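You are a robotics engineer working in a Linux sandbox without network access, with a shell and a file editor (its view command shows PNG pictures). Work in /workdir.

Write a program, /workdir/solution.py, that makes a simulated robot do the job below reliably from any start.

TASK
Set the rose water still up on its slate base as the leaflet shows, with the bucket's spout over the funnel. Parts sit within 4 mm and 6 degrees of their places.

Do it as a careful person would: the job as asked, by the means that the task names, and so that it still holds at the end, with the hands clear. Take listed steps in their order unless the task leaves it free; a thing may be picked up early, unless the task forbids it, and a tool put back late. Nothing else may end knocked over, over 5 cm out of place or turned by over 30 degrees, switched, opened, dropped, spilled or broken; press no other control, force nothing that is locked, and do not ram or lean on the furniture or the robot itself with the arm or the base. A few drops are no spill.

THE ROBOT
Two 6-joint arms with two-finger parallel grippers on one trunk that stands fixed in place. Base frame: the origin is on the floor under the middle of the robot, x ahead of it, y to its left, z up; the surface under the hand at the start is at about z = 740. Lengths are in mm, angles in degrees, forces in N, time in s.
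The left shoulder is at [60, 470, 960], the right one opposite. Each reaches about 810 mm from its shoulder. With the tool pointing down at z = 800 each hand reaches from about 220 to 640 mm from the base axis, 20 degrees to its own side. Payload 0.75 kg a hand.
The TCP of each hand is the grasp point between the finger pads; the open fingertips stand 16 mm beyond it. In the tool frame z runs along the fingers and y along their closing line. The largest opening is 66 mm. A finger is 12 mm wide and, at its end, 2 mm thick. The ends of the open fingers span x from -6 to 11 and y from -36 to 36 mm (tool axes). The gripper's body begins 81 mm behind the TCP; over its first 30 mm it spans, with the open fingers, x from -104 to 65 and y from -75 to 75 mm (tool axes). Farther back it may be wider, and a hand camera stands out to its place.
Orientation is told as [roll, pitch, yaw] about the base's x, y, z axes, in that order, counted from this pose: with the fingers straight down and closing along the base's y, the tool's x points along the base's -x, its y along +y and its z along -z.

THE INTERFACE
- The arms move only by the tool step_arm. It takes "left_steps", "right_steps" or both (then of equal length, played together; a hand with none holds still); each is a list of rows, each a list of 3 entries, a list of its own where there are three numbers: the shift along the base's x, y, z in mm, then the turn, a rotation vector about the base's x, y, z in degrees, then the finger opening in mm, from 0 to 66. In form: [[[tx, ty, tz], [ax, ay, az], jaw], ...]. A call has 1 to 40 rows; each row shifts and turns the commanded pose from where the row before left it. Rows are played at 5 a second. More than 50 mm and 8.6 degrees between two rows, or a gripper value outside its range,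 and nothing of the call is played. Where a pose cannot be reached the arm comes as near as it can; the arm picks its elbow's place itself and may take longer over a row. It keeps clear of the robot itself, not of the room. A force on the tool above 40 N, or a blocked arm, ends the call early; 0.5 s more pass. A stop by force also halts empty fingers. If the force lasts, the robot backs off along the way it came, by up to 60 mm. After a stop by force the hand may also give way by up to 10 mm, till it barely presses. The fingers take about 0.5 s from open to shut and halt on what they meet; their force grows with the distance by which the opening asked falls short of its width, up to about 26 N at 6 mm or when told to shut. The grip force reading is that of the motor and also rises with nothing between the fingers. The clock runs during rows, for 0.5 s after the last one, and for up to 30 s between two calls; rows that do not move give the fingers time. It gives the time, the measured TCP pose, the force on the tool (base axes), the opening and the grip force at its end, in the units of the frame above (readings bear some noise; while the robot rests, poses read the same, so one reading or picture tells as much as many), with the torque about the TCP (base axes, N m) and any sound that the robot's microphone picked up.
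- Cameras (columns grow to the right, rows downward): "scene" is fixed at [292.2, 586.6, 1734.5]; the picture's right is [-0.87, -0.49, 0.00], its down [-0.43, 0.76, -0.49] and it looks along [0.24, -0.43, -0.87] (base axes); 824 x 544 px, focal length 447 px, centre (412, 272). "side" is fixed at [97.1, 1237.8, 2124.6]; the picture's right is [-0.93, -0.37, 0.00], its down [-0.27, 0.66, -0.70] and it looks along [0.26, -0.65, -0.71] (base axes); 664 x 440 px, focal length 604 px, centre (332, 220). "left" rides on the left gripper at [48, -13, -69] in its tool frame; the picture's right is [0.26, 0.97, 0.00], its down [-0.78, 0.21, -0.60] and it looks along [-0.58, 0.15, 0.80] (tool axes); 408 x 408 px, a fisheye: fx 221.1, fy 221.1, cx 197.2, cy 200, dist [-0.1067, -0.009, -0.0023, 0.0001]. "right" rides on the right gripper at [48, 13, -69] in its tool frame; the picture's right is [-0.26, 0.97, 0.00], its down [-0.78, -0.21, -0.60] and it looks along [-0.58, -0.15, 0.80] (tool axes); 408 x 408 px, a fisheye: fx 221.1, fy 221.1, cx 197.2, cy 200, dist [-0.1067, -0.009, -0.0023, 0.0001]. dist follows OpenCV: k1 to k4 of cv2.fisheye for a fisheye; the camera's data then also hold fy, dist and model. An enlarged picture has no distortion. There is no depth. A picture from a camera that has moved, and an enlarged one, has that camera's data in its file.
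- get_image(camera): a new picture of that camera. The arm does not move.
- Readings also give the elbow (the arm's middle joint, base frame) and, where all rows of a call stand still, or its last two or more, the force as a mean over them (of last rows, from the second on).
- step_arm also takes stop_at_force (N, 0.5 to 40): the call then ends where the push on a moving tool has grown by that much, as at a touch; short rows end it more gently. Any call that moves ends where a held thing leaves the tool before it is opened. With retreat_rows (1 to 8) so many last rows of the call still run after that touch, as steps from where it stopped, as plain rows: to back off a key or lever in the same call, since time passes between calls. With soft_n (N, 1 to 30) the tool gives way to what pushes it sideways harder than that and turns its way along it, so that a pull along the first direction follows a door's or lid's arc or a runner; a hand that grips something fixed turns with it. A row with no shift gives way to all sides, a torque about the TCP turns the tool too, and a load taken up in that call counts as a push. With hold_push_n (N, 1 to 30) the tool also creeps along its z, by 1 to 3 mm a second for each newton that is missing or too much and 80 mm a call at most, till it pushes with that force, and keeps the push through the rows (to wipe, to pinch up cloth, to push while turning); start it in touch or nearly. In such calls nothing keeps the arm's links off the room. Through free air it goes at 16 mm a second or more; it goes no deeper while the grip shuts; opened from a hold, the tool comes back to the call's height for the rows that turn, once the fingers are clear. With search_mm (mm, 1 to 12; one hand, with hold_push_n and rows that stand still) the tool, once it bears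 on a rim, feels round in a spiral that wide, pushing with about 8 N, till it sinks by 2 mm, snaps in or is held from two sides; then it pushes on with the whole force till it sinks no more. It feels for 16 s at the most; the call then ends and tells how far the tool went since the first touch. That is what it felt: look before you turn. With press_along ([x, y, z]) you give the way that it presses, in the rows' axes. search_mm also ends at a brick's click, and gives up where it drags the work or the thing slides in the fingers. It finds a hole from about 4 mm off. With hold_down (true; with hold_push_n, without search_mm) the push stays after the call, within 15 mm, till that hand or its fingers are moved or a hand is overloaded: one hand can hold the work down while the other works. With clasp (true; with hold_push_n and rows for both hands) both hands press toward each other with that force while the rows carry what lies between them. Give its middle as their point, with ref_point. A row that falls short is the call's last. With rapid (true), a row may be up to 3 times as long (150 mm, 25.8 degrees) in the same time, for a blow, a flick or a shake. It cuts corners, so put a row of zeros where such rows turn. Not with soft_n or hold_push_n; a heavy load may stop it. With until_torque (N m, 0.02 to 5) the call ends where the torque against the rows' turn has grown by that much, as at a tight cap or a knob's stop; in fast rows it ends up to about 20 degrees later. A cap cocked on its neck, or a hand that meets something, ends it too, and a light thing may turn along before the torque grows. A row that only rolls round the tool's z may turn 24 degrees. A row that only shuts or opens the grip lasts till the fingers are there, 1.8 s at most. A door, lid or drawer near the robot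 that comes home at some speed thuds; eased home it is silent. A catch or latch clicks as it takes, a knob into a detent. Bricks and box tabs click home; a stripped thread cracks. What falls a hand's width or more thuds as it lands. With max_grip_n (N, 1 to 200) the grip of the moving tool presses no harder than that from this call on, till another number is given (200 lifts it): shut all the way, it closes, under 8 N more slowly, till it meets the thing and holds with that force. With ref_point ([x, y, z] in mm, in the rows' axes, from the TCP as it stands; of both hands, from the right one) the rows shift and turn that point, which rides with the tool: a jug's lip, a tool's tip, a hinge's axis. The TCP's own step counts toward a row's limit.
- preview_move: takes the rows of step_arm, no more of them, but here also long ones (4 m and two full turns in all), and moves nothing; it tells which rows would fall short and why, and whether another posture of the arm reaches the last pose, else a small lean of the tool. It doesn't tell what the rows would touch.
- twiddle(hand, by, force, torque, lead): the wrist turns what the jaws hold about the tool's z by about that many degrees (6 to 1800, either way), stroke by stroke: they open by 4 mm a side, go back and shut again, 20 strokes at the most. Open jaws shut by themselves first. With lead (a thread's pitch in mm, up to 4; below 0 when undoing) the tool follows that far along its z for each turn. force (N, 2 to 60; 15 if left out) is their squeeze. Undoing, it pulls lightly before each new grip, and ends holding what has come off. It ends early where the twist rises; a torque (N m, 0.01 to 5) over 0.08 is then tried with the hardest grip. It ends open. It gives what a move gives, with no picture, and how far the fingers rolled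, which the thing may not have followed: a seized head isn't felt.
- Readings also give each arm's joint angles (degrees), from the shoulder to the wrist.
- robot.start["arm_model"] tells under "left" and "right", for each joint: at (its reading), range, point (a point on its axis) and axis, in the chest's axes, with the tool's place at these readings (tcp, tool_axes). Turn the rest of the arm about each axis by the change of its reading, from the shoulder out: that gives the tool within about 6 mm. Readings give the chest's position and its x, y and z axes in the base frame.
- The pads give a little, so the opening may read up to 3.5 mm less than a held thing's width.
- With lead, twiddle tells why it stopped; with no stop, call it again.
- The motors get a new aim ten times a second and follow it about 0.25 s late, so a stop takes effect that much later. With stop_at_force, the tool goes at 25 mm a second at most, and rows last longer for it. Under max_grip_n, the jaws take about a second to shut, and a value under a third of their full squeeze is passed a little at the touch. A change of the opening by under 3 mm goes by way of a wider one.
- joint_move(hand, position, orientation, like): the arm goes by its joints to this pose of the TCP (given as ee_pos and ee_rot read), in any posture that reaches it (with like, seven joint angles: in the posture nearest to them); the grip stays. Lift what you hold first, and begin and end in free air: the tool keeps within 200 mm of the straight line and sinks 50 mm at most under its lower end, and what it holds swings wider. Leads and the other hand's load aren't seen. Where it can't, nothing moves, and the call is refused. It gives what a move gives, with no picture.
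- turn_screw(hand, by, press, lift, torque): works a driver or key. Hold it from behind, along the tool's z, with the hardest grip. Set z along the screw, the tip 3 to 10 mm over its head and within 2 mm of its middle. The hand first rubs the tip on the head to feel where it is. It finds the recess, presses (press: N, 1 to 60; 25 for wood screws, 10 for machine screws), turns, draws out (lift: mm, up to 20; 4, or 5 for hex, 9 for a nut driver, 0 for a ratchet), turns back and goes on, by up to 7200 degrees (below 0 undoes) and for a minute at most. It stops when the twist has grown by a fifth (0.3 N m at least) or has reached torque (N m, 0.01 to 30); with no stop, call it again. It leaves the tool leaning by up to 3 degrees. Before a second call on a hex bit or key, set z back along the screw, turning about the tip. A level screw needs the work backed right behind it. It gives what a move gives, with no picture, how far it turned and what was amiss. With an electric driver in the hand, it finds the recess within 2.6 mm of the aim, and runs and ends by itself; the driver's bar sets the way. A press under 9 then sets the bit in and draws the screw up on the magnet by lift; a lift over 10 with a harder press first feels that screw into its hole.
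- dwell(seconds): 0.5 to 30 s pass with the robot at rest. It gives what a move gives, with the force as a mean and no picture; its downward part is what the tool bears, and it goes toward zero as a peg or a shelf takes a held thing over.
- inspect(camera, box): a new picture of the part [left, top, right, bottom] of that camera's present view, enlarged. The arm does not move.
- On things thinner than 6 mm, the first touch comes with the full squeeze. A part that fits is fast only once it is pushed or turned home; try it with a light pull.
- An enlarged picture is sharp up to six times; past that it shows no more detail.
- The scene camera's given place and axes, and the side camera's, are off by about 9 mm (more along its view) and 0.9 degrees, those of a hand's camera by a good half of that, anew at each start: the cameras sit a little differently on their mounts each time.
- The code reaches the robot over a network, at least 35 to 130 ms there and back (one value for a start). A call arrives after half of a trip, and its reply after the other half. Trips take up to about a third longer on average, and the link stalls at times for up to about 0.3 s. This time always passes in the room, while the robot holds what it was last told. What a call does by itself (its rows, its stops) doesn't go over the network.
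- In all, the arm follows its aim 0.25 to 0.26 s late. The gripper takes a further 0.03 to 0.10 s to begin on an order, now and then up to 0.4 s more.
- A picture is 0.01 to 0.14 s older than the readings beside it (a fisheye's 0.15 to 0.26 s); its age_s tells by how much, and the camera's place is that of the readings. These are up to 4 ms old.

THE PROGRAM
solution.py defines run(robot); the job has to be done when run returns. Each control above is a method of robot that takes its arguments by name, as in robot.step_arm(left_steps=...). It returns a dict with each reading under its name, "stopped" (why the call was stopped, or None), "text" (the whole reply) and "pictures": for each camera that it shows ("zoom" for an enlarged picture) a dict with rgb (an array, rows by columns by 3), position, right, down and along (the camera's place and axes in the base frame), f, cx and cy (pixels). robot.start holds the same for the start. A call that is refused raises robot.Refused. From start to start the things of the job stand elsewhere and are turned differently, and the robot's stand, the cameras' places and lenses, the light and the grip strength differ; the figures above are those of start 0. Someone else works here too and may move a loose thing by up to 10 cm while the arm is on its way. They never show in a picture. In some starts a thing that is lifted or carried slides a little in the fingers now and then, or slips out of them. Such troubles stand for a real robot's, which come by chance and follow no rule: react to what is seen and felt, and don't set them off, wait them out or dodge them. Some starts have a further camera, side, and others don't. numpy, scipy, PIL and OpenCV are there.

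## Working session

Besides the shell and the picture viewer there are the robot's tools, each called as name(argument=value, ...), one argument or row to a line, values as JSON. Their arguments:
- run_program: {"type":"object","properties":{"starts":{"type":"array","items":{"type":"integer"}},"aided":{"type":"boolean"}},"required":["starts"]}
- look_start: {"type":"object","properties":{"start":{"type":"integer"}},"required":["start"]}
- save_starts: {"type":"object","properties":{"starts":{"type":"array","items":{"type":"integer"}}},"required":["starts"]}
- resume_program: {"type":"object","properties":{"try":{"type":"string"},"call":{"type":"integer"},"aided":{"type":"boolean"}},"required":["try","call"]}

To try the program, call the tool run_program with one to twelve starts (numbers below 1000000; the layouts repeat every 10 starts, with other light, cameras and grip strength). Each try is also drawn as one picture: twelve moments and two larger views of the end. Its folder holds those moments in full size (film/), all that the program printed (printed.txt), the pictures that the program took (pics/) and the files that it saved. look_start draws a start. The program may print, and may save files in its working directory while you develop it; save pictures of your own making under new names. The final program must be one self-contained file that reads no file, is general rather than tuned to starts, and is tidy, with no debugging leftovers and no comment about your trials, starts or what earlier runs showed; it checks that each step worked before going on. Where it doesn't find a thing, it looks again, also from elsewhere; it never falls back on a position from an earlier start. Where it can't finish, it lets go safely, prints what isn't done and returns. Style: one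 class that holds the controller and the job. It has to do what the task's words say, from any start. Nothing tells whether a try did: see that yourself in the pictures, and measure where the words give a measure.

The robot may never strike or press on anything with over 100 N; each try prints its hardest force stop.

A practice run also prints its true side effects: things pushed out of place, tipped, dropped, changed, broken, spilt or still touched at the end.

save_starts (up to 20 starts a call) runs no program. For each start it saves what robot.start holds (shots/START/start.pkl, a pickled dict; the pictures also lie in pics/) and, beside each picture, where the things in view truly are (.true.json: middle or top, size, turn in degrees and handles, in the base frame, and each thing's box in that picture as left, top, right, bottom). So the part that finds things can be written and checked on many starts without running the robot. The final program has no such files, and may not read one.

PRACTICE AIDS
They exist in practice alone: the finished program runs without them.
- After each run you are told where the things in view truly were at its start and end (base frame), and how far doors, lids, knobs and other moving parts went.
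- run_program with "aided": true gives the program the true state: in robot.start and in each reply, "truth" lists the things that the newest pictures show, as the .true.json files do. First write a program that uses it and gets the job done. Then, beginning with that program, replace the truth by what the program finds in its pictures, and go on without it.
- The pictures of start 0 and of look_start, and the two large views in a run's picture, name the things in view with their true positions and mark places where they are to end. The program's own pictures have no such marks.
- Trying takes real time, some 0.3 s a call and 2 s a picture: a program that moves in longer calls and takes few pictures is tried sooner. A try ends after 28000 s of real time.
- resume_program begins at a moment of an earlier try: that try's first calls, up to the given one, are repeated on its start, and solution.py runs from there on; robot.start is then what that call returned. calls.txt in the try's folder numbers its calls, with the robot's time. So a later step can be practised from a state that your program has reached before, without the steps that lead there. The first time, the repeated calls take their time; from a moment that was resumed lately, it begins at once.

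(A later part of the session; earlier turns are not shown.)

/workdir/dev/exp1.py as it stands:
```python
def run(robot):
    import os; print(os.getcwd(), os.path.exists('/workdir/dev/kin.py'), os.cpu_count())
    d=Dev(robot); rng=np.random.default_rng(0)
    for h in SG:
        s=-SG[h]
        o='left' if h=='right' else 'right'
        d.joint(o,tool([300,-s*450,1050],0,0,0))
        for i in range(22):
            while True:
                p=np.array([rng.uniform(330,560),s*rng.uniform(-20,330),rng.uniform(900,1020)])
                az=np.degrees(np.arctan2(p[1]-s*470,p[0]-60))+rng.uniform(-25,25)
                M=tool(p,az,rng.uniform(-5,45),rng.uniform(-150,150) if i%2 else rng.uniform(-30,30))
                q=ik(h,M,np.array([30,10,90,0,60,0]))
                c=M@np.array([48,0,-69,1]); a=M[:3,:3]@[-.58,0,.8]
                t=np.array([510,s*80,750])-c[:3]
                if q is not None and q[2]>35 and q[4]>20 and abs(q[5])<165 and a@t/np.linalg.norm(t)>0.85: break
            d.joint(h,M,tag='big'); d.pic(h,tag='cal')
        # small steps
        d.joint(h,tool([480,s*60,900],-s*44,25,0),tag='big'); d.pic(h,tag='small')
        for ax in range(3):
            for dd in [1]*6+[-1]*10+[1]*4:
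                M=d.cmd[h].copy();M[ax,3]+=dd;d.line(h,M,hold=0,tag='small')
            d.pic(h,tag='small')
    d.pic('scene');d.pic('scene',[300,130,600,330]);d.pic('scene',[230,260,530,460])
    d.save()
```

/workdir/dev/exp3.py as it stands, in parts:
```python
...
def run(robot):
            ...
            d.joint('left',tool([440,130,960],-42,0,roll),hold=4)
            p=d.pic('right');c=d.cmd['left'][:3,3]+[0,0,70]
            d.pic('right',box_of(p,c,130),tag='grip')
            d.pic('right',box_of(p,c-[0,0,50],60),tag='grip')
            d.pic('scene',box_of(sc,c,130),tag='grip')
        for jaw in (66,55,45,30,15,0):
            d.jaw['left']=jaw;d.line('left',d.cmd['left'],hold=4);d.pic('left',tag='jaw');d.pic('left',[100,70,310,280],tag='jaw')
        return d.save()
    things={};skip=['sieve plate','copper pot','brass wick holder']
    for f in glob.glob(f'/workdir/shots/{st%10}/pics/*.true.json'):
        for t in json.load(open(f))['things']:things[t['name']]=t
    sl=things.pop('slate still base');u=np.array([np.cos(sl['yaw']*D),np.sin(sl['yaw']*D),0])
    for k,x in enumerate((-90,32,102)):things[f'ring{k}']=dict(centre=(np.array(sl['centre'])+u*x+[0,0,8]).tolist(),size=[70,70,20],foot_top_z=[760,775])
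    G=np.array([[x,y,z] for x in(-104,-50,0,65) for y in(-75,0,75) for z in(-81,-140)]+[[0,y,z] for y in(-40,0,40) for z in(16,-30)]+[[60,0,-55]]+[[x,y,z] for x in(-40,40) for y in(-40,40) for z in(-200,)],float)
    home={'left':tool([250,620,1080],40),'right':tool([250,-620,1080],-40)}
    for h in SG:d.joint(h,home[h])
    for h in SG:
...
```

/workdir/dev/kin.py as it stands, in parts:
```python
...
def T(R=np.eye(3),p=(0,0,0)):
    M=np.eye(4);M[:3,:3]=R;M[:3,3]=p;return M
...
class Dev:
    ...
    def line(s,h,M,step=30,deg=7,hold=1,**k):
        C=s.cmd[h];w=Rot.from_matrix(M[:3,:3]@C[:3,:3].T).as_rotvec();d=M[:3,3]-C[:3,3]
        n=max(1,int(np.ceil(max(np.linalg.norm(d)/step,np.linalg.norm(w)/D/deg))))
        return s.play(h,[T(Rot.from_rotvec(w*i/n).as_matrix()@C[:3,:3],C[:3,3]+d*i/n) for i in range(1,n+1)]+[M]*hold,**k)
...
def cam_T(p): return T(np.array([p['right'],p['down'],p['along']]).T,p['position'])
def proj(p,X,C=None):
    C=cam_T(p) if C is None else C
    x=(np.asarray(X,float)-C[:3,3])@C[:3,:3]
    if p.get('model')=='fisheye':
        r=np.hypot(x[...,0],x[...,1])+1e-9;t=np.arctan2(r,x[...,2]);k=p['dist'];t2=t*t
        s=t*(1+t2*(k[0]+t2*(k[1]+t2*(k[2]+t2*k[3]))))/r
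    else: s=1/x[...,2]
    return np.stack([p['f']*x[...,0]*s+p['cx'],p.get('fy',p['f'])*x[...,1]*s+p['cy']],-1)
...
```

View /workdir/view/a.png

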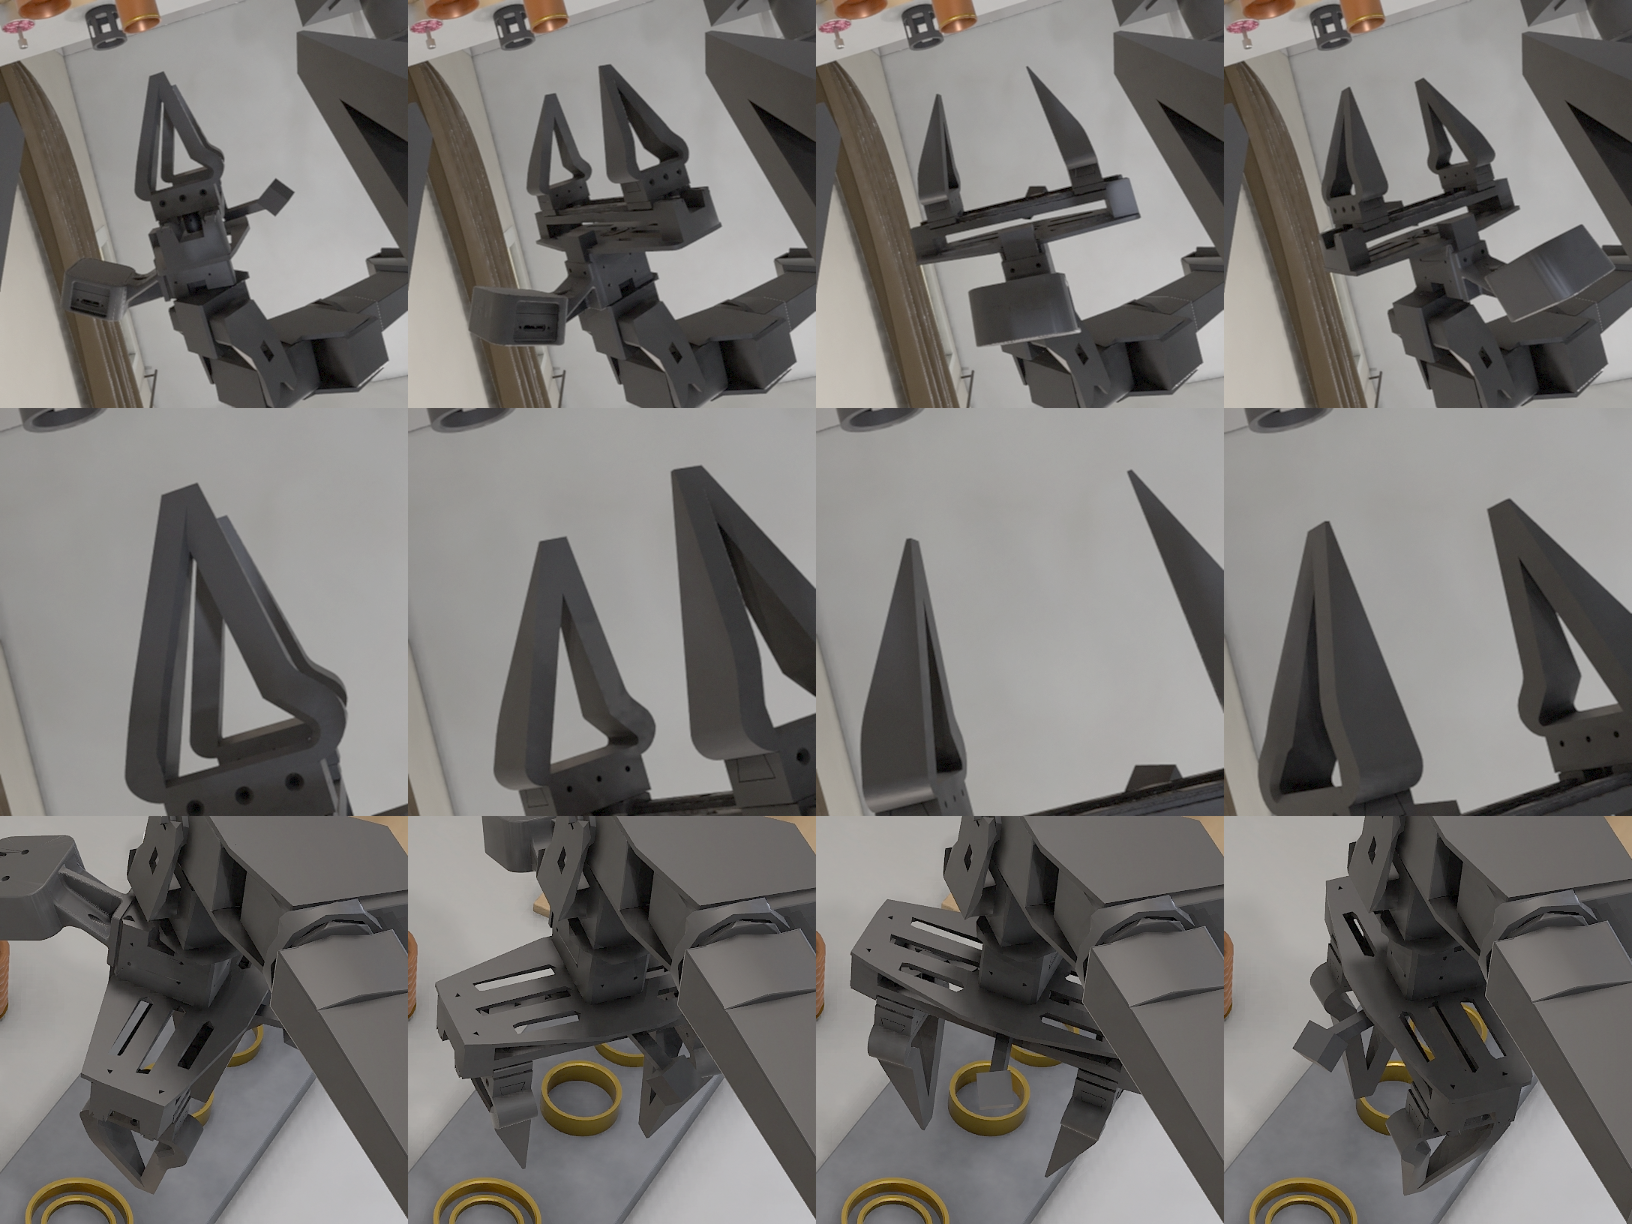

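View /workdir/view/b.png

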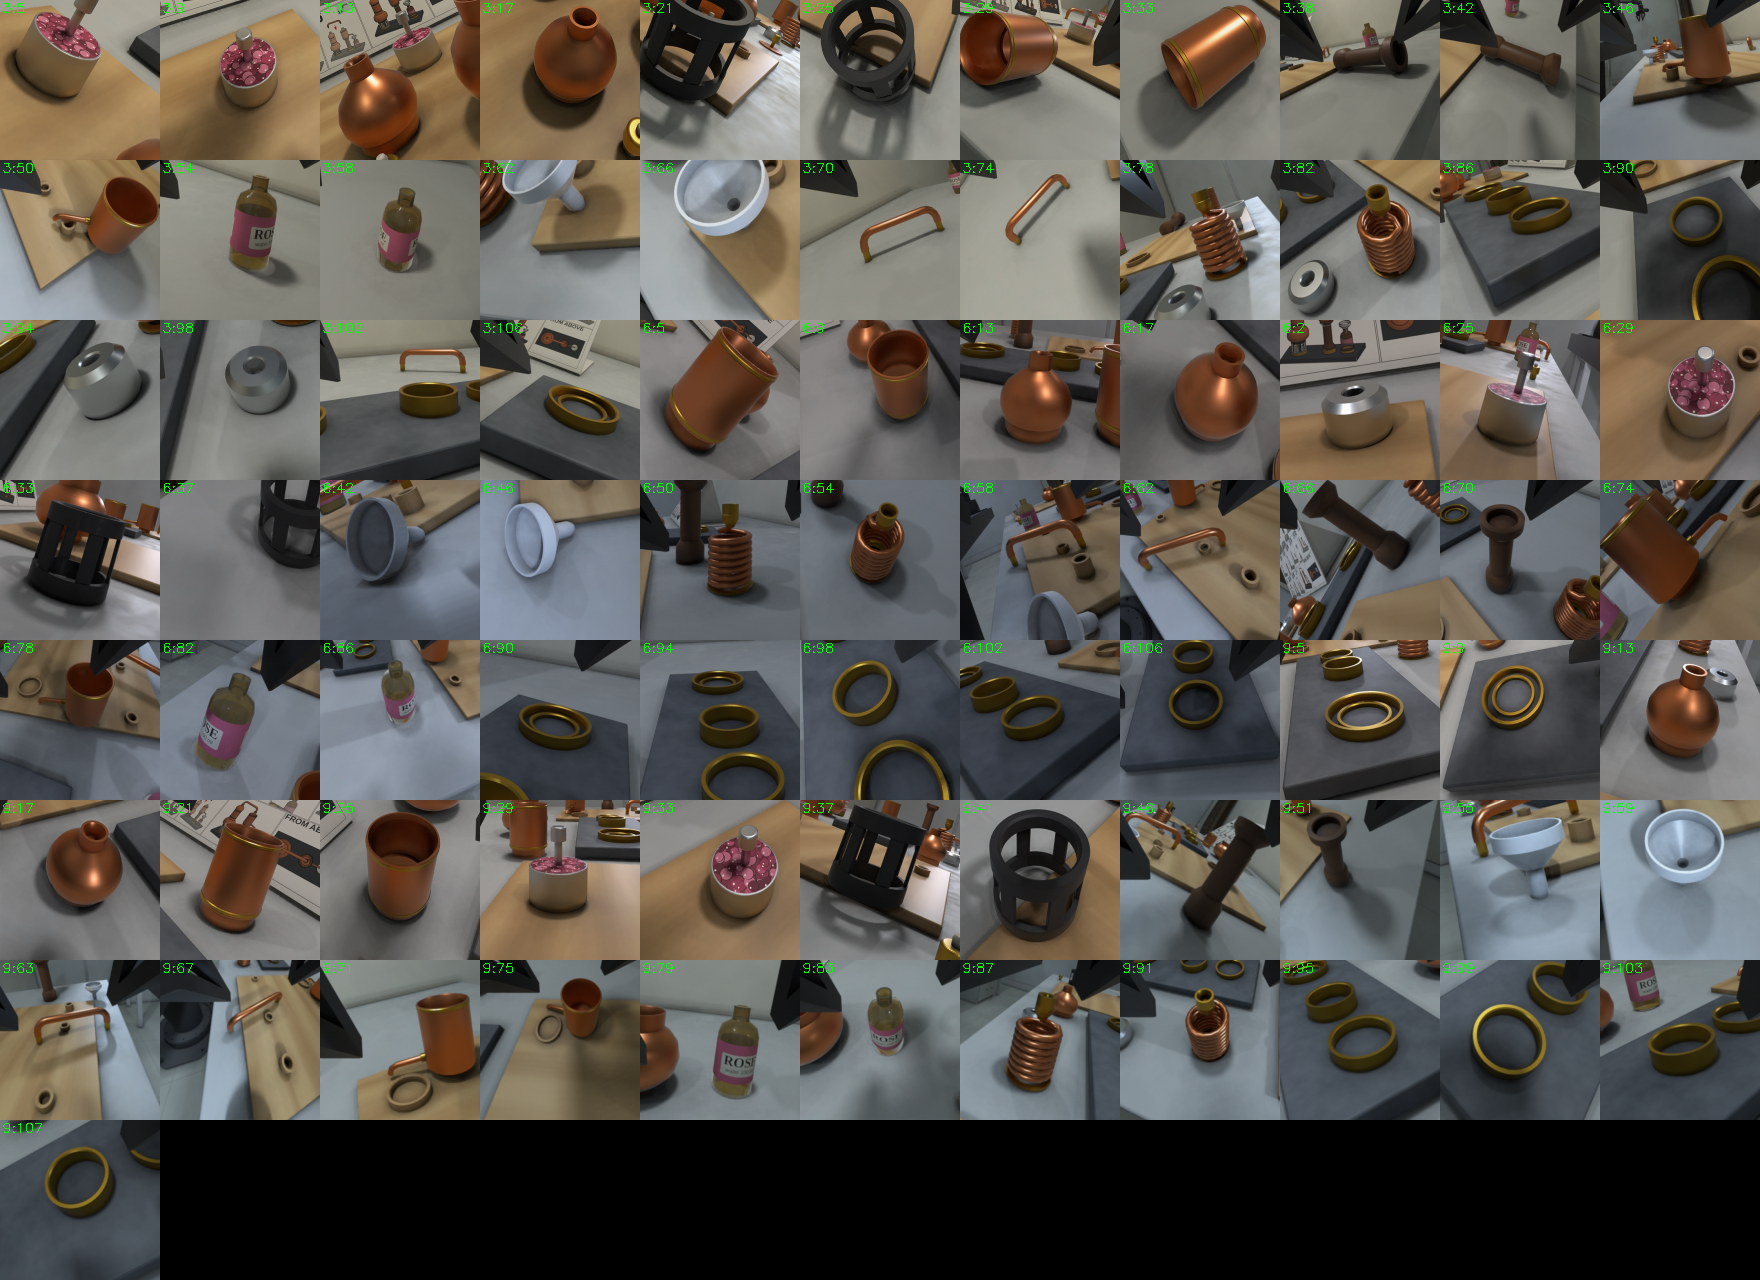

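```bash
cd /workdir; cat > dev/closeups.py <<'E'
import sys;sys.path.insert(0,'/workdir/dev')
from kin import *
import cv2,glob,json
def load():
    V={}
    for s in (3,6,9):
        L=pickle.load(open(f'/workdir/runs/006_start{s}/log.pkl','rb'))
        for i,l in enumerate(L):
            if l['kind']=='pic' and 'thing' in l: V[f'{s}:{i}']=(l['pic'],l['thing'],l['tag'],s)
    L=pickle.load(open(f'/workdir/runs/005_start0/log.pkl','rb'))
    for i,l in enumerate(L):
        if l['kind']=='pic' and 'thing' in l and (i<45 or l['cam']=='scene'): V[f'0:{i}']=(l['pic'],l['thing'],l['tag'],0)
    for s,names in ((1,{7:'copper pot',12:'copper pot',17:'spirit burner',22:'spirit burner',27:'rose petal basket',32:'rose petal basket',37:'sieve plate',42:'sieve plate'}),(2,{7:'sieve plate',22:'onion dome',17:'onion dome',27:'copper pot',32:'copper pot',37:'brass wick holder',42:'brass wick holder'}),(7,{6:'sieve plate',16:'copper pot',21:'copper pot'})):
        th={t['name']:t for f in glob.glob(f'/workdir/shots/{s}/pics/*.true.json') for t in json.load(open(f))['things']}
        for i,n in names.items():
            p=json.load(open(f'/workdir/runs/005_start{s}/pics/{i:03d}_zoom.json'));p['rgb']=cv2.imread(f'/workdir/runs/005_start{s}/pics/{i:03d}_zoom.png')[:,:,::-1].copy()
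            V[f'{s}:{i}']=(p,th[n],n,s)
    return V
def rect(p,C,c,up,half,n=470):
    v=c-C[:3,3];x=np.cross(v,up);x/=np.linalg.norm(x)
    g=np.linspace(-half,half,n);X=c+g[None,:,None]*x-g[:,None,None]*up
    u=proj(p,X,C).astype('f4')
    im=cv2.remap(p['rgb'][:,:,::-1],u[...,0]-.5,u[...,1]-.5,cv2.INTER_CUBIC)
    return np.clip(255*(im/255.)**.7*1.1,0,255).astype('u1')
if __name__=='__main__':
    V=load();ims=[]
    print({k:v[2][-6:] for k,v in V.items() if k[0]=='0'})
    for k in ['6:21','0:9','6:33','7:16','1:37','9:21','9:29','6:13','9:79','9:55','9:46','9:71','6:50','3:102','2:22','3:46']:
        p,t,n,s=V[k];c=np.array(t['centre'],float)
        if k=='3:102':c=np.array([733,-263,764.]);half=90
        else:half=max(t['size'])*.55+16
        im=rect(p,cam_T(p),c,np.array([0,0,1.]),half)
        for g in range(-80,81,10):
            a=int((g+half)/(2*half)*469);cv2.line(im,(a,0),(a,6),(0,255,0));cv2.line(im,(0,a),(6,a),(0,255,0))
        v=cam_T(p)[:3,3]-c
        cv2.putText(im,f'{k} el{np.degrees(np.arcsin(v[2]/np.linalg.norm(v))):.0f}',(10,22),0,.5,(0,255,0));ims.append(im)
    cv2.imwrite('/workdir/view/a.png',np.vstack([np.hstack(ims[i:i+4]) for i in range(0,16,4)]))
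E
python3 dev/closeups.py
```

```text
{'0:5': 'n dome', '0:9': 'holder', '0:13': 'holder', '0:17': 'er pot', '0:21': 'er pot', '0:25': ' plate', '0:29': ' plate', '0:33': 'burner', '0:37': 'burner', '0:41': 'basket', '0:121': 'l base', '0:122': 'burner', '0:123': 'holder', '0:124': ' stand', '0:125': 'er pot', '0:126': ' plate', '0:127': 'column', '0:128': 'basket', '0:129': 'n dome', '0:130': 'bottle', '0:131': 'funnel', '0:132': 'pillar', '0:133': 'bucket', '0:134': 'g coil', '0:135': 'm pipe'}
```

View /workdir/view/a.png

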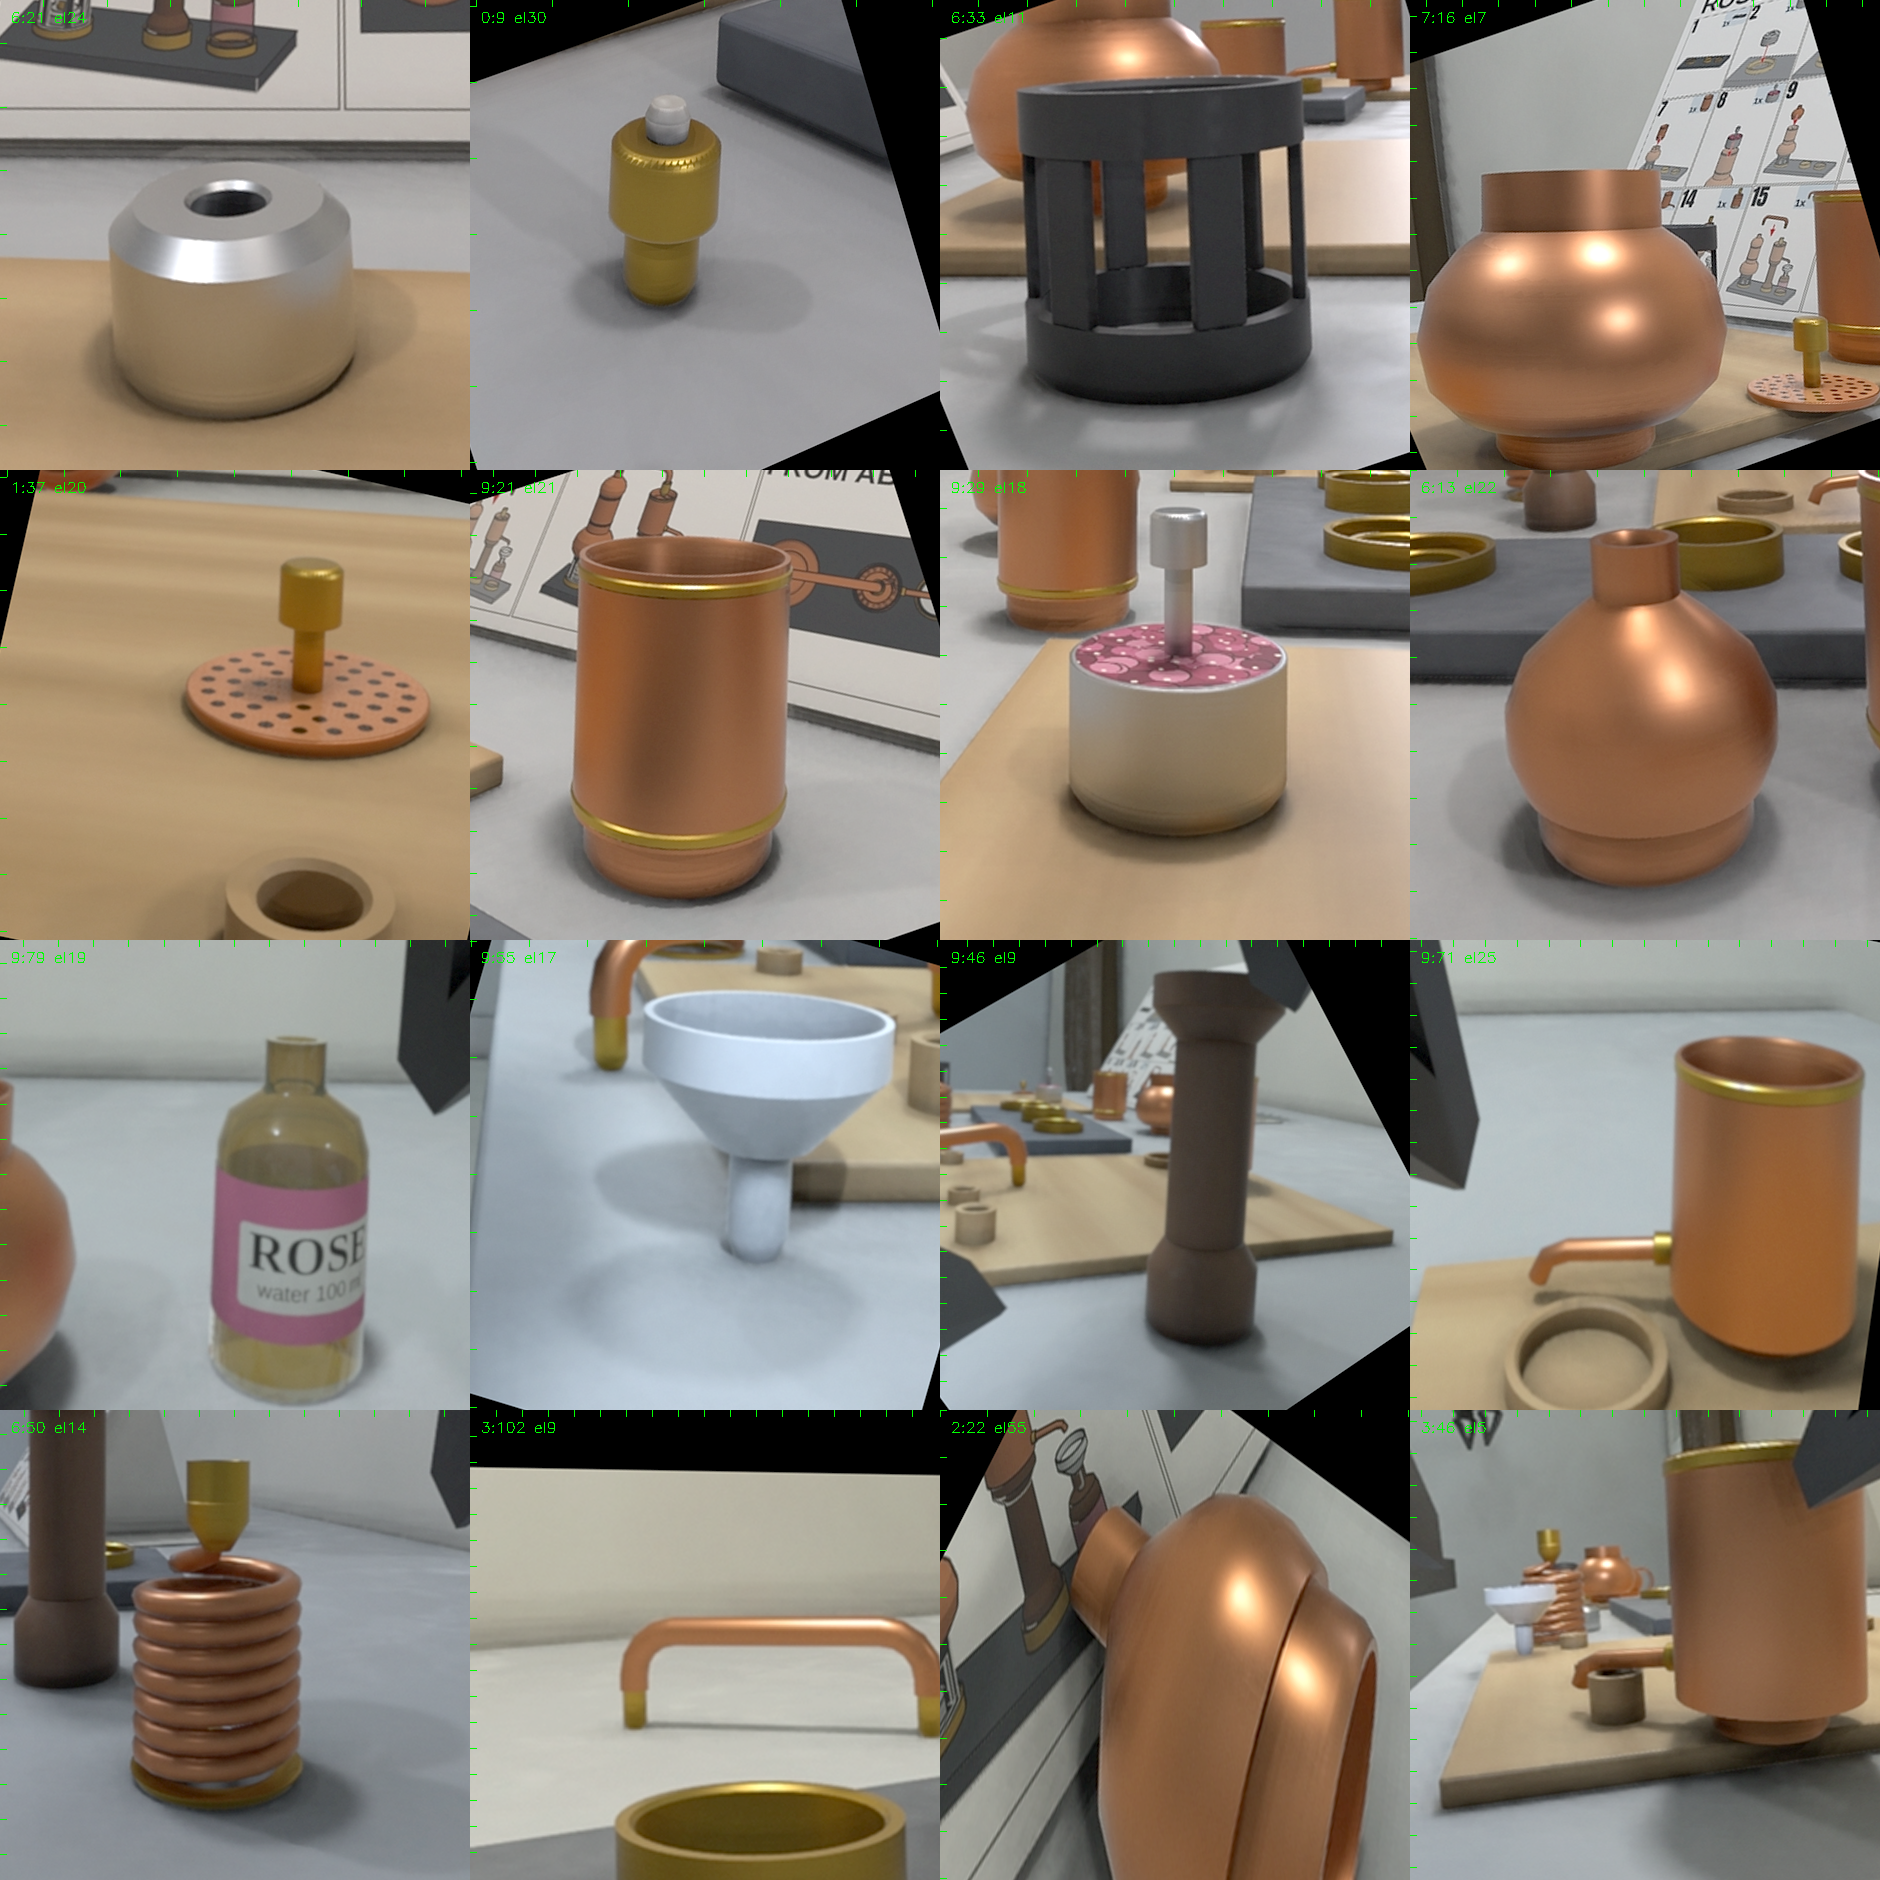

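```bash
cd /workdir
cat > dev/geo0.py <<'E'
import numpy as np, cv2
from scipy.spatial import ConvexHull
def unit(v): return v/(np.linalg.norm(v,axis=-1,keepdims=True)+1e-12)
def skin(V,step=1.5,crease=28):
    """edgelets of a quad grid V[i,j], closed in j"""
    Vn=np.roll(V,-1,1)
    N=unit(np.cross(Vn[1:]-V[:-1],V[1:]-Vn[:-1])); N=-N*np.sign(np.sum(N*0+1,axis=-1,keepdims=True))*-1
    A=np.concatenate([V[:-1].reshape(-1,3),V[1:-1].reshape(-1,3)]);B=np.concatenate([V[1:].reshape(-1,3),Vn[1:-1].reshape(-1,3)])
    na=np.concatenate([N.reshape(-1,3),N[:-1].reshape(-1,3)]);nb=np.concatenate([np.roll(N,1,1).reshape(-1,3),N[1:].reshape(-1,3)])
    L=np.linalg.norm(B-A,axis=1);n=np.ceil(L/step).astype(int);i=np.repeat(np.arange(len(L)),n)
    f=(np.arange(len(i))-np.repeat(np.cumsum(n)-n,n)+.5)/n[i]
    return dict(p=A[i]+f[:,None]*(B-A)[i],t=unit(B-A)[i],na=na[i],nb=nb[i],crease=(np.sum(na*nb,1)<np.cos(np.radians(crease)))[i],len=(L/np.maximum(n,1))[i])
class Lathe:
    def __init__(s,prof,at=(0,0,0)):
        s.prof=P=np.array(prof,float);s.at=np.array(at,float)
        a=np.linspace(0,2*np.pi,72,endpoint=False)
        Q=P if P[0,0]==0 else np.vstack([P,P[:2]])
        s.E=skin(np.stack([Q[:,:1]*np.cos(a),Q[:,:1]*np.sin(a),Q[:,1:]+0*a],-1)+s.at)
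        g=np.stack(np.meshgrid(np.arange(0,P[:,0].max()+3,.25),np.arange(P[:,1].min()-3,P[:,1].max()+3,.25),indexing='ij'),-1)
        s.z0=P[:,1].min()-3
        d=np.full(g.shape[:2],1e9);ins=np.zeros(g.shape[:2],bool)
        for A,B in zip(P,np.roll(P,-1,0)):
            if A[0] or B[0]:
                t=np.clip((g-A)@(B-A)/((B-A)@(B-A)+1e-9),0,1);d=np.minimum(d,np.linalg.norm(g-A-t[...,None]*(B-A),axis=-1))
            if A[1]!=B[1]: ins^=((A[1]>g[...,1])!=(B[1]>g[...,1]))&(g[...,0]<A[0]+(g[...,1]-A[1])*(B[0]-A[0])/(B[1]-A[1]))
        s.tab=np.where(ins,-d,d)
    def sdf(s,x):
        x=x-s.at;r=np.hypot(x[...,0],x[...,1])*4;z=(x[...,2]-s.z0)*4
        i=np.clip(r,0,s.tab.shape[0]-1);j=np.clip(z,0,s.tab.shape[1]-1)
        return s.tab[(i+.5).astype(int),(j+.5).astype(int)]+np.hypot(r-i,z-j)/4
def contour(prims,c,length=110):
    E={k:np.concatenate([p.E[k] for p in prims]) for k in prims[0].E}
    E['prim']=np.concatenate([np.full(len(p.E['p']),i) for i,p in enumerate(prims)])
    v=c-E['p'];a=np.sum(v*E['na'],1);b=np.sum(v*E['nb'],1)
    sil=a*b<0;k=sil|(E['crease']&(a>0)&(b>0))
    E={n:x[k] for n,x in E.items()};E['sil']=sil[k]
    X=E['p'][:,None]+unit(v[k])[:,None]*np.arange(.8,length,.8)[:,None]
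    ok=np.min([p.sdf(X).min(1) for p in prims],0)>-.25
    return {n:x[ok] for n,x in E.items()}
E
cat > dev/prof0.py <<'E'
PROF={
'spirit burner':[[(0,0),(17.5,0),(19,1.5),(19,19),(15,24),(6.8,24),(5.8,23),(5.8,13),(0,13)]],
'brass wick holder':[[(0,0),(4,0),(5,1.5),(5,10),(8,10),(8,21),(7,22),(3,22),(3,25.5),(2,27),(0,27)]],
'black pot stand':[[(23.5,0),(28,0),(29,1),(29,10),(23.5,10)],[(23.5,44),(29,44),(29,56),(24.5,56),(23.5,55)]],
'copper pot':[[(0,0),(21,0),(22.5,1.5),(22.5,10),(26,10),(36,17),(42,26),(44,37),(42,48),(35,57),(26,62),(26,78),(24,78),(24,66),(20,66),(20,60),(0,30)]],
'sieve plate':[[(0,0),(22,0),(23,1),(23,3),(2.6,3),(2.6,15),(5.5,15),(5.5,26),(4.5,27),(0,27)]],
'copper column':[[(0,0),(21.5,0),(23,1.5),(23,10),(26,10),(26.6,12),(26,14),(26,66),(26.6,68),(26,70),(26,72),(24,72),(24,40),(0,40)]],
'rose petal basket':[[(0,0),(21,0),(22.5,1.5),(22.5,28),(3,28),(3,46),(6,46),(6,57),(5,58),(0,58)]],
'onion dome':[[(0,0),(21.5,0),(23,1.5),(23,10),(26,10),(28.3,16),(29,23),(27,33),(19,43),(8.5,50),(8.5,62),(6.5,62),(5.7,61),(5.7,52),(0,52)]],
'rose water bottle':[[(0,0),(20.5,0),(22,1.5),(22,64),(19,72),(8.5,78),(8.5,92),(6,92),(6,70),(0,70)]],
'drip funnel':[[(0,0),(4,0),(5,1.5),(5,16),(22,34),(22,43),(20,43),(20,35),(3,17),(0,17)]],
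'wooden pillar':[[(0,0),(19,0),(21,2),(21,24),(15,36),(15,112),(26,124),(26,136),(21,136),(20,135),(20,127),(0,127)]],
'cooling bucket':[[(0,0),(17.5,0),(19,1.5),(19,8),(29,8),(29,78),(29.6,80),(29,83),(27,83),(27,11),(0,11)]],
'cooling coil':[[(0,0),(24.5,0),(25.5,1),(25.5,3),(25.3,4),(25.3,57),(22,61),(18.5,57),(18.5,4),(0,4)],[(0,68),(4,68),(8.5,75),(8.5,93),(6.5,93),(5.7,92),(5.7,82),(0,82)]],
'ring0':[[(30.3,20),(34,20),(34,29),(31.3,29),(30.3,28)],[(20,20),(23.5,20),(23.5,26),(21,26),(20,25)]],
'ring1':[[(22,20),(26,20),(26,34),(23,34),(22,33)]],
'ring2':[[(23,20),(27,20),(27,29),(24,29),(23,28)]],
}
E
cat > dev/fitprof.py <<'E'
import sys;sys.path.insert(0,'/workdir/dev')
from closeups import *
from geo0 import *
import importlib,prof0
def feat(p):
    if 'F' not in p:
        L=np.log(p['rgb'].astype('f4')+12);m=L.mean(2,keepdims=True)
        p['F']=cv2.GaussianBlur(np.concatenate([m,2*(L-m)],2),(0,0),.8)
    return p['F']
def lines(p,C,B,E,R):
    X=E['p']@B[:3,:3].T+B[:3,3];u=proj(p,X,C);t=unit(proj(p,X+.1*E['t']@B[:3,:3].T,C)-u);n=t[:,::-1]*[1,-1]
    s=np.arange(-R,R+.1,.5);F=feat(p);S=0
    for k in(-1.5,0,1.5):
        w=(u[:,None]+s[:,None]*n[:,None]+k*t[:,None]-.5).astype('f4');S=S+cv2.remap(F,w[...,0],w[...,1],cv2.INTER_LINEAR,borderMode=cv2.BORDER_REPLICATE)/3
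    g=np.linalg.norm(S[:,2:]-S[:,:-2],axis=-1);s=s[1:-1]
    pk=(g[:,1:-1]>=g[:,2:])&(g[:,1:-1]>g[:,:-2]);off=.25*(g[:,2:]-g[:,:-2])/(2*g[:,1:-1]-g[:,2:]-g[:,:-2]+1e-9)
    g=g[:,1:-1];w=pk*g**2/(g**2+.04**2)*(g>.008)
    return X,u,n,s[1:-1]+np.clip(off,-.3,.3),w
def jac(p,C,X,n,dX): return np.sum((proj(p,X+.01*dX,C)-proj(p,X,C))*n,-1)*100
def meas(p,C,B,prims,sig,c0):
    E=contour(prims,np.linalg.inv(B)[:3]@C[:,3]);sc=p['f']/((B[:3,3]+c0@B[:3,:3].T-C[:3,3])@C[:3,2])
    X,u,n,s,w=lines(p,C,B,E,max(3,3*sig*sc))
    w=w*np.exp(-.5*(s/max(.6,sig*sc))**2);W=w.sum(1);r=(w*s).sum(1)/(W+1e-9)
    H,Wd=p['rgb'].shape[:2]
    wt=W/(W+.15)*np.where(E['sil'],1,.4)*((u>2).all(1)&(u[:,0]<Wd-2)&(u[:,1]<H-2))*E['len']
    o=B[:3,:3]@c0+B[:3,3]
    J=np.stack([jac(p,C,X,n,e) for e in np.eye(3)]+[jac(p,C,X,n,np.cross(e,X-o)) for e in np.eye(3)],1)
    return E,X,n,r/sc,wt,J/sc,o,sc
def step(B,o,d): R=Rot.from_rotvec(d[3:]).as_matrix();return T(R,o+d[:3]-R@o)@B
def search(p,C,B,prims,c0,rng=22):
    best=None;F=feat(p);gx=cv2.Sobel(F,-1,1,0)/8;gy=cv2.Sobel(F,-1,0,1)/8
    o=B[:3,:3]@c0+B[:3,3];v=unit(o-C[:3,3]);ex=unit(np.cross(v,C[:3,1]));ey=np.cross(v,ex)
    E=contour(prims,np.linalg.inv(B)[:3]@C[:,3]);k=np.nonzero(E['sil'])[0];k=k[::max(1,len(k)//120)]
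    X=E['p'][k]@B[:3,:3].T+B[:3,3];u=proj(p,X,C);t=unit(proj(p,X+.1*E['t'][k]@B[:3,:3].T,C)-u)
    sc=p['f']/((o-C[:3,3])@C[:3,2]);M=[]
    for a in np.arange(8)*np.pi/8:
        g=np.linalg.norm(gx*np.cos(a)+gy*np.sin(a),axis=2);h=np.linalg.norm(-gx*np.sin(a)+gy*np.cos(a),axis=2);g=np.maximum(g-h,0)
        M.append(cv2.GaussianBlur(cv2.dilate(g*g/(g*g+.02**2),np.ones((3,3))),(0,0),sc*.7))
    M=np.pad(np.array(M),((0,0),(1,1),(1,1)));b=np.round((np.arctan2(t[:,1],t[:,0])+np.pi/2)/(np.pi/8)).astype(int)%8
    g=np.arange(-rng,rng+.1,1.);G=np.stack(np.meshgrid(g,g),-1).reshape(-1,2)
    for dz in(-10,-5,0,5,10):
        d=G[:,:1]*ex+G[:,1:]*ey+dz*v;w=proj(p,X+d[:,None],C).astype(int)+1
        S=M[b,np.clip(w[...,1],0,M.shape[1]-1),np.clip(w[...,0],0,M.shape[2]-1)].mean(1);i=S.argmax()
        if best is None or S[i]>best[0]:best=(S[i],d[i])
    return T(p=best[1])@B
def fit(p,C,B,prims,c0,sigs=(2,2,1.5,1,1,.7,.5,.5,.3,.3)):
    for sig in sigs:
        E,X,n,r,w,J,o,sc=meas(p,C,B,prims,sig,c0)
        B=step(B,o,np.linalg.solve((J.T*w)@J+np.diag([.01]*3+[3000]*3),(J.T*w)@r))
    return B
def overlay(p,C,B,prims,c0,half,n=380):
    o=B[:3,:3]@c0+B[:3,3];v=unit(o-C[:3,3]);x=unit(np.cross(v,B[:3,2]));y=np.cross(v,x);f=n/2/half*np.linalg.norm(o-C[:3,3])
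    g=(np.arange(n)+.5-n/2)/f;u=proj(p,C[:3,3]+100*(v+g[None,:,None]*x+g[:,None,None]*y),C).astype('f4')-.5
    im=np.clip(255*(cv2.remap(p['rgb'][:,:,::-1],u[...,0],u[...,1],cv2.INTER_CUBIC)/255.)**.7*1.1,0,255).astype('u1')
    E=contour(prims,np.linalg.inv(B)[:3]@C[:,3]);X=E['p']@B[:3,:3].T+B[:3,3]-C[:3,3];w=np.stack([X@x,X@y],1)/(X@v)[:,None]*f+n/2
    for (a,b),s in zip(w.astype(int),E['sil']):
        if 0<=a<n and 0<=b<n:im[b,a]=(0,255,0) if s else(255,255,0)
    return im
def run(name,V,iters=8,show=3):
    prof=[np.array(x,float) for x in prof0.PROF[name]];prims=[Lathe(x) for x in prof];allp=np.vstack(prof)
    c0=np.array([0,0,(allp[:,1].max()+allp[:,1].min())/2]);views=[]
    for k,(p,t,n,s) in V.items():
        if n!=name or t.get('tilt',0)>5 or k in('0:41','0:122','0:125','6:37','0:33'):continue
        c=np.array(t['centre'],float)
        if 'bucket' in n:c-=23*np.array([np.cos(t['yaw']*D),np.sin(t['yaw']*D),0])
        C=cam_T(p);B=fit(p,C,search(p,C,T(p=c-c0),prims,c0),prims,c0);views.append([k,p,C,B])
    P0=allp.copy();idx=np.cumsum([0]+[len(x) for x in prof])
    for it in range(iters):
        sig=[1.2,1,.8,.6,.5,.4,.3,.3,.25,.25][it];m=2*len(allp);H=np.zeros((m,m));g=np.zeros(m);q=[]
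        for v in views:
            k,p,C,B=v;v[3]=B=fit(p,C,B,prims,c0,(sig,sig));E,X,n,r,w,J,o,sc=meas(p,C,B,prims,sig,c0);q.append(w.sum()/np.sum(np.where(E['sil'],1,.4)*E['len']))
            if q[-1]<.33:continue
            rz=np.stack([np.hypot(*E['p'][:,:2].T),E['p'][:,2]],1);A=allp;nx=np.concatenate([np.roll(np.arange(a,b),-1) for a,b in zip(idx,idx[1:])]);d=A[nx]-A
            lam=np.clip(np.sum((rz[:,None]-A)*d,-1)/(np.sum(d*d,1)+1e-9),0,1);s=np.linalg.norm(rz[:,None]-A-lam[...,None]*d,axis=-1).argmin(1);i=np.arange(len(s));lam=lam[i,s]
            jr=jac(p,C,X,n,unit(E['p']*[1,1,0])@B[:3,:3].T)/sc;jz=jac(p,C,X,n,B[:3,2])/sc
            K=np.zeros((len(s),len(A),2));K[i,s]+=(1-lam)[:,None]*np.stack([jr,jz],1);K[i,nx[s]]+=lam[:,None]*np.stack([jr,jz],1);K=K.reshape(len(s),-1)
            Hi=np.linalg.inv((J.T*w)@J+np.diag([.01]*3+[3000]*3));Z=(K.T*w)@J
            H+=(K.T*w)@K-Z@Hi@Z.T;g+=(K.T*w)@r-Z@Hi@((J.T*w)@r)
        x=allp.ravel();x0=P0.ravel();lam=np.full(m,.3);lam[0::2][P0[:,0]==0]=1e6;lam[1::2][(P0[:,1]==P0[:,1].min())|(P0[:,1]==P0[:,1].max())]=1e6
        if not FREE:lam[0::2][P0[:,0]==P0[:,0].max()]=1e6
        H+=np.diag(lam);g+=lam*(x0-x)
        for a,b in zip(range(len(P0)),nx):
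            for c in(0,1):
                if P0[a,c]==P0[b,c]:
                    e=np.zeros(m);e[2*a+c]=1;e[2*b+c]=-1;H+=1e5*np.outer(e,e);g-=1e5*e*(e@x)
        allp=(x+1.3*np.linalg.solve(H+np.eye(m)*.5,g)).reshape(-1,2);allp[P0[:,0]==0,0]=0
        for c in (0,1):
            for a,b in zip(range(len(P0)),nx):
                if P0[a,c]==P0[b,c]:allp[b,c]=allp[a,c]
        prof=[allp[a:b] for a,b in zip(idx,idx[1:])];prims=[Lathe(x) for x in prof]
    if iters:
        print(repr(name)+':',[[tuple(float(round(c,1)) for c in r) for r in x] for x in prof],',#',' '.join('%s=%.2f'%(v[0],a) for v,a in zip(views,q)))
    el=lambda v:unit(v[2][:3,3]-v[3][:3,3])[2]
    views=sorted([v for v,a in zip(views,q) if a>.33] if iters else views,key=el)
    half=max(allp[:,0].max()*1.15,np.ptp(allp[:,1])*.62)+3
    out=[]
    for v in [views[0],views[-1]][:show]:
        im=overlay(*v[1:],prims,c0,half);cv2.putText(im,v[0],(2,12),0,.45,(0,255,0));out.append(im)
    return out
FREE=False
if __name__=='__main__':
    V=load();ims=[]
    names=[n for n in prof0.PROF if any(a in n for a in sys.argv[1:])]
    for n in names:ims+=run(n,V,10)
    while len(ims)%4:ims.append(ims[0]*0)
    cv2.imwrite('/workdir/view/a.png',np.vstack([np.hstack(ims[i:i+4]) for i in range(0,len(ims),4)]))
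E
python3 - <<'E'
import sys;sys.path.insert(0,'/workdir/dev')
from geo0 import *
L=Lathe([(0,0),(10,0),(10,10),(0,10)]);E=L.E;k=np.abs(E['p'][:,2]-5)<1;print(np.mean(np.sum(E['na'][k]*E['p'][k],1)))
E
```

```text
9.990482215818005
```

```bash
cd /workdir; export OMP_NUM_THREADS=1 OPENBLAS_NUM_THREADS=1; time python3 dev/fitprof.py burner wick stand 'copper pot' sieve column basket dome
```

```text
'spirit burner': [[(0.0, -0.0), (17.7, -0.0), (19.0, 1.5), (19.0, 19.8), (15.1, 24.0), (6.9, 24.0), (6.7, 22.9), (6.7, 11.6), (0.0, 11.6)]] ,# 3:94=0.80 3:98=0.80 3:109=0.79 6:21=0.74 6:109=0.80 9:110=0.62 0:37=0.84 1:17=0.77 1:22=0.81
'brass wick holder': [[(0.0, 0.0), (4.0, 0.0), (5.3, 2.1), (5.3, 10.8), (8.0, 10.8), (8.0, 22.0), (7.7, 22.3), (3.4, 22.3), (3.4, 25.3), (2.8, 27.0), (0.0, 27.0)]] ,# 3:110=0.83 6:110=0.81 9:111=0.63 0:9=0.83 0:13=0.84 0:123=0.80 2:37=0.82 2:42=0.84
'black pot stand': [[(24.0, 0.0), (28.3, 0.0), (29.0, 2.0), (29.0, 11.4), (24.0, 11.4)], [(23.0, 44.1), (29.0, 44.1), (29.0, 56.0), (24.4, 56.0), (23.0, 54.4)]] ,# 6:33=0.72 6:111=0.39 9:37=0.73 9:41=0.69 9:112=0.49 0:124=0.63
'copper pot': [[(0.0, 0.0), (21.0, 0.0), (21.2, 0.2), (21.2, 9.7), (27.0, 9.7), (36.4, 15.7), (40.6, 19.6), (44.0, 32.9), (42.0, 46.7), (33.3, 56.6), (26.0, 62.3), (26.0, 78.0), (24.4, 78.0), (24.4, 63.4), (20.2, 63.4), (20.2, 58.9), (0.0, 30.0)]] ,# 3:112=0.69 6:112=0.76 9:113=0.16 0:17=0.73 0:21=0.65 1:7=0.62 1:12=0.53 2:27=0.65 2:32=0.68 7:16=0.68 7:21=0.68
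'sieve plate': [[(0.0, 0.0), (20.6, 0.0), (23.0, 1.1), (23.0, 2.7), (2.8, 2.7), (2.8, 15.8), (5.8, 15.8), (5.8, 25.6), (4.6, 27.0), (0.0, 27.0)]] ,# 3:113=0.83 6:113=0.86 1:37=0.71 1:42=0.86 2:7=0.85 7:6=0.85
'copper column': [[(0.0, -0.0), (22.1, -0.0), (22.4, 1.7), (22.4, 11.4), (25.8, 11.4), (26.6, 15.0), (26.0, 15.6), (26.0, 66.6), (26.6, 69.4), (25.8, 70.1), (25.8, 72.0), (24.6, 72.0), (24.6, 40.5), (0.0, 40.5)]] ,# 6:5=0.80 6:9=0.68 6:114=0.77 9:21=0.80 9:25=0.72 9:115=0.44 0:127=0.68
'rose petal basket': [[(0.0, -0.0), (21.6, -0.0), (22.5, 2.1), (22.5, 28.1), (3.0, 28.1), (3.0, 46.8), (5.9, 46.8), (5.9, 56.9), (5.2, 58.0), (0.0, 58.0)]] ,# 3:5=0.53 3:9=0.82 3:115=0.78 6:25=0.82 6:29=0.74 6:115=0.37 9:29=0.77 9:33=0.83 9:116=0.30 0:128=0.65 1:27=0.65 1:32=0.71
'onion dome': [[(0.0, -0.0), (21.7, -0.0), (22.3, 0.7), (22.3, 11.6), (25.7, 11.6), (28.3, 17.9), (29.0, 26.4), (25.6, 35.9), (18.5, 42.5), (8.7, 50.3), (8.7, 62.0), (6.9, 62.0), (6.0, 60.4), (6.0, 52.3), (0.0, 52.3)]] ,# 3:13=0.76 3:17=0.73 3:116=0.73 6:13=0.79 6:17=0.74 6:116=0.79 9:13=0.77 9:17=0.75 9:117=0.62 0:5=0.76 0:129=0.57
real	2m20.417s
user	2m10.981s
sys	0m3.248s
```

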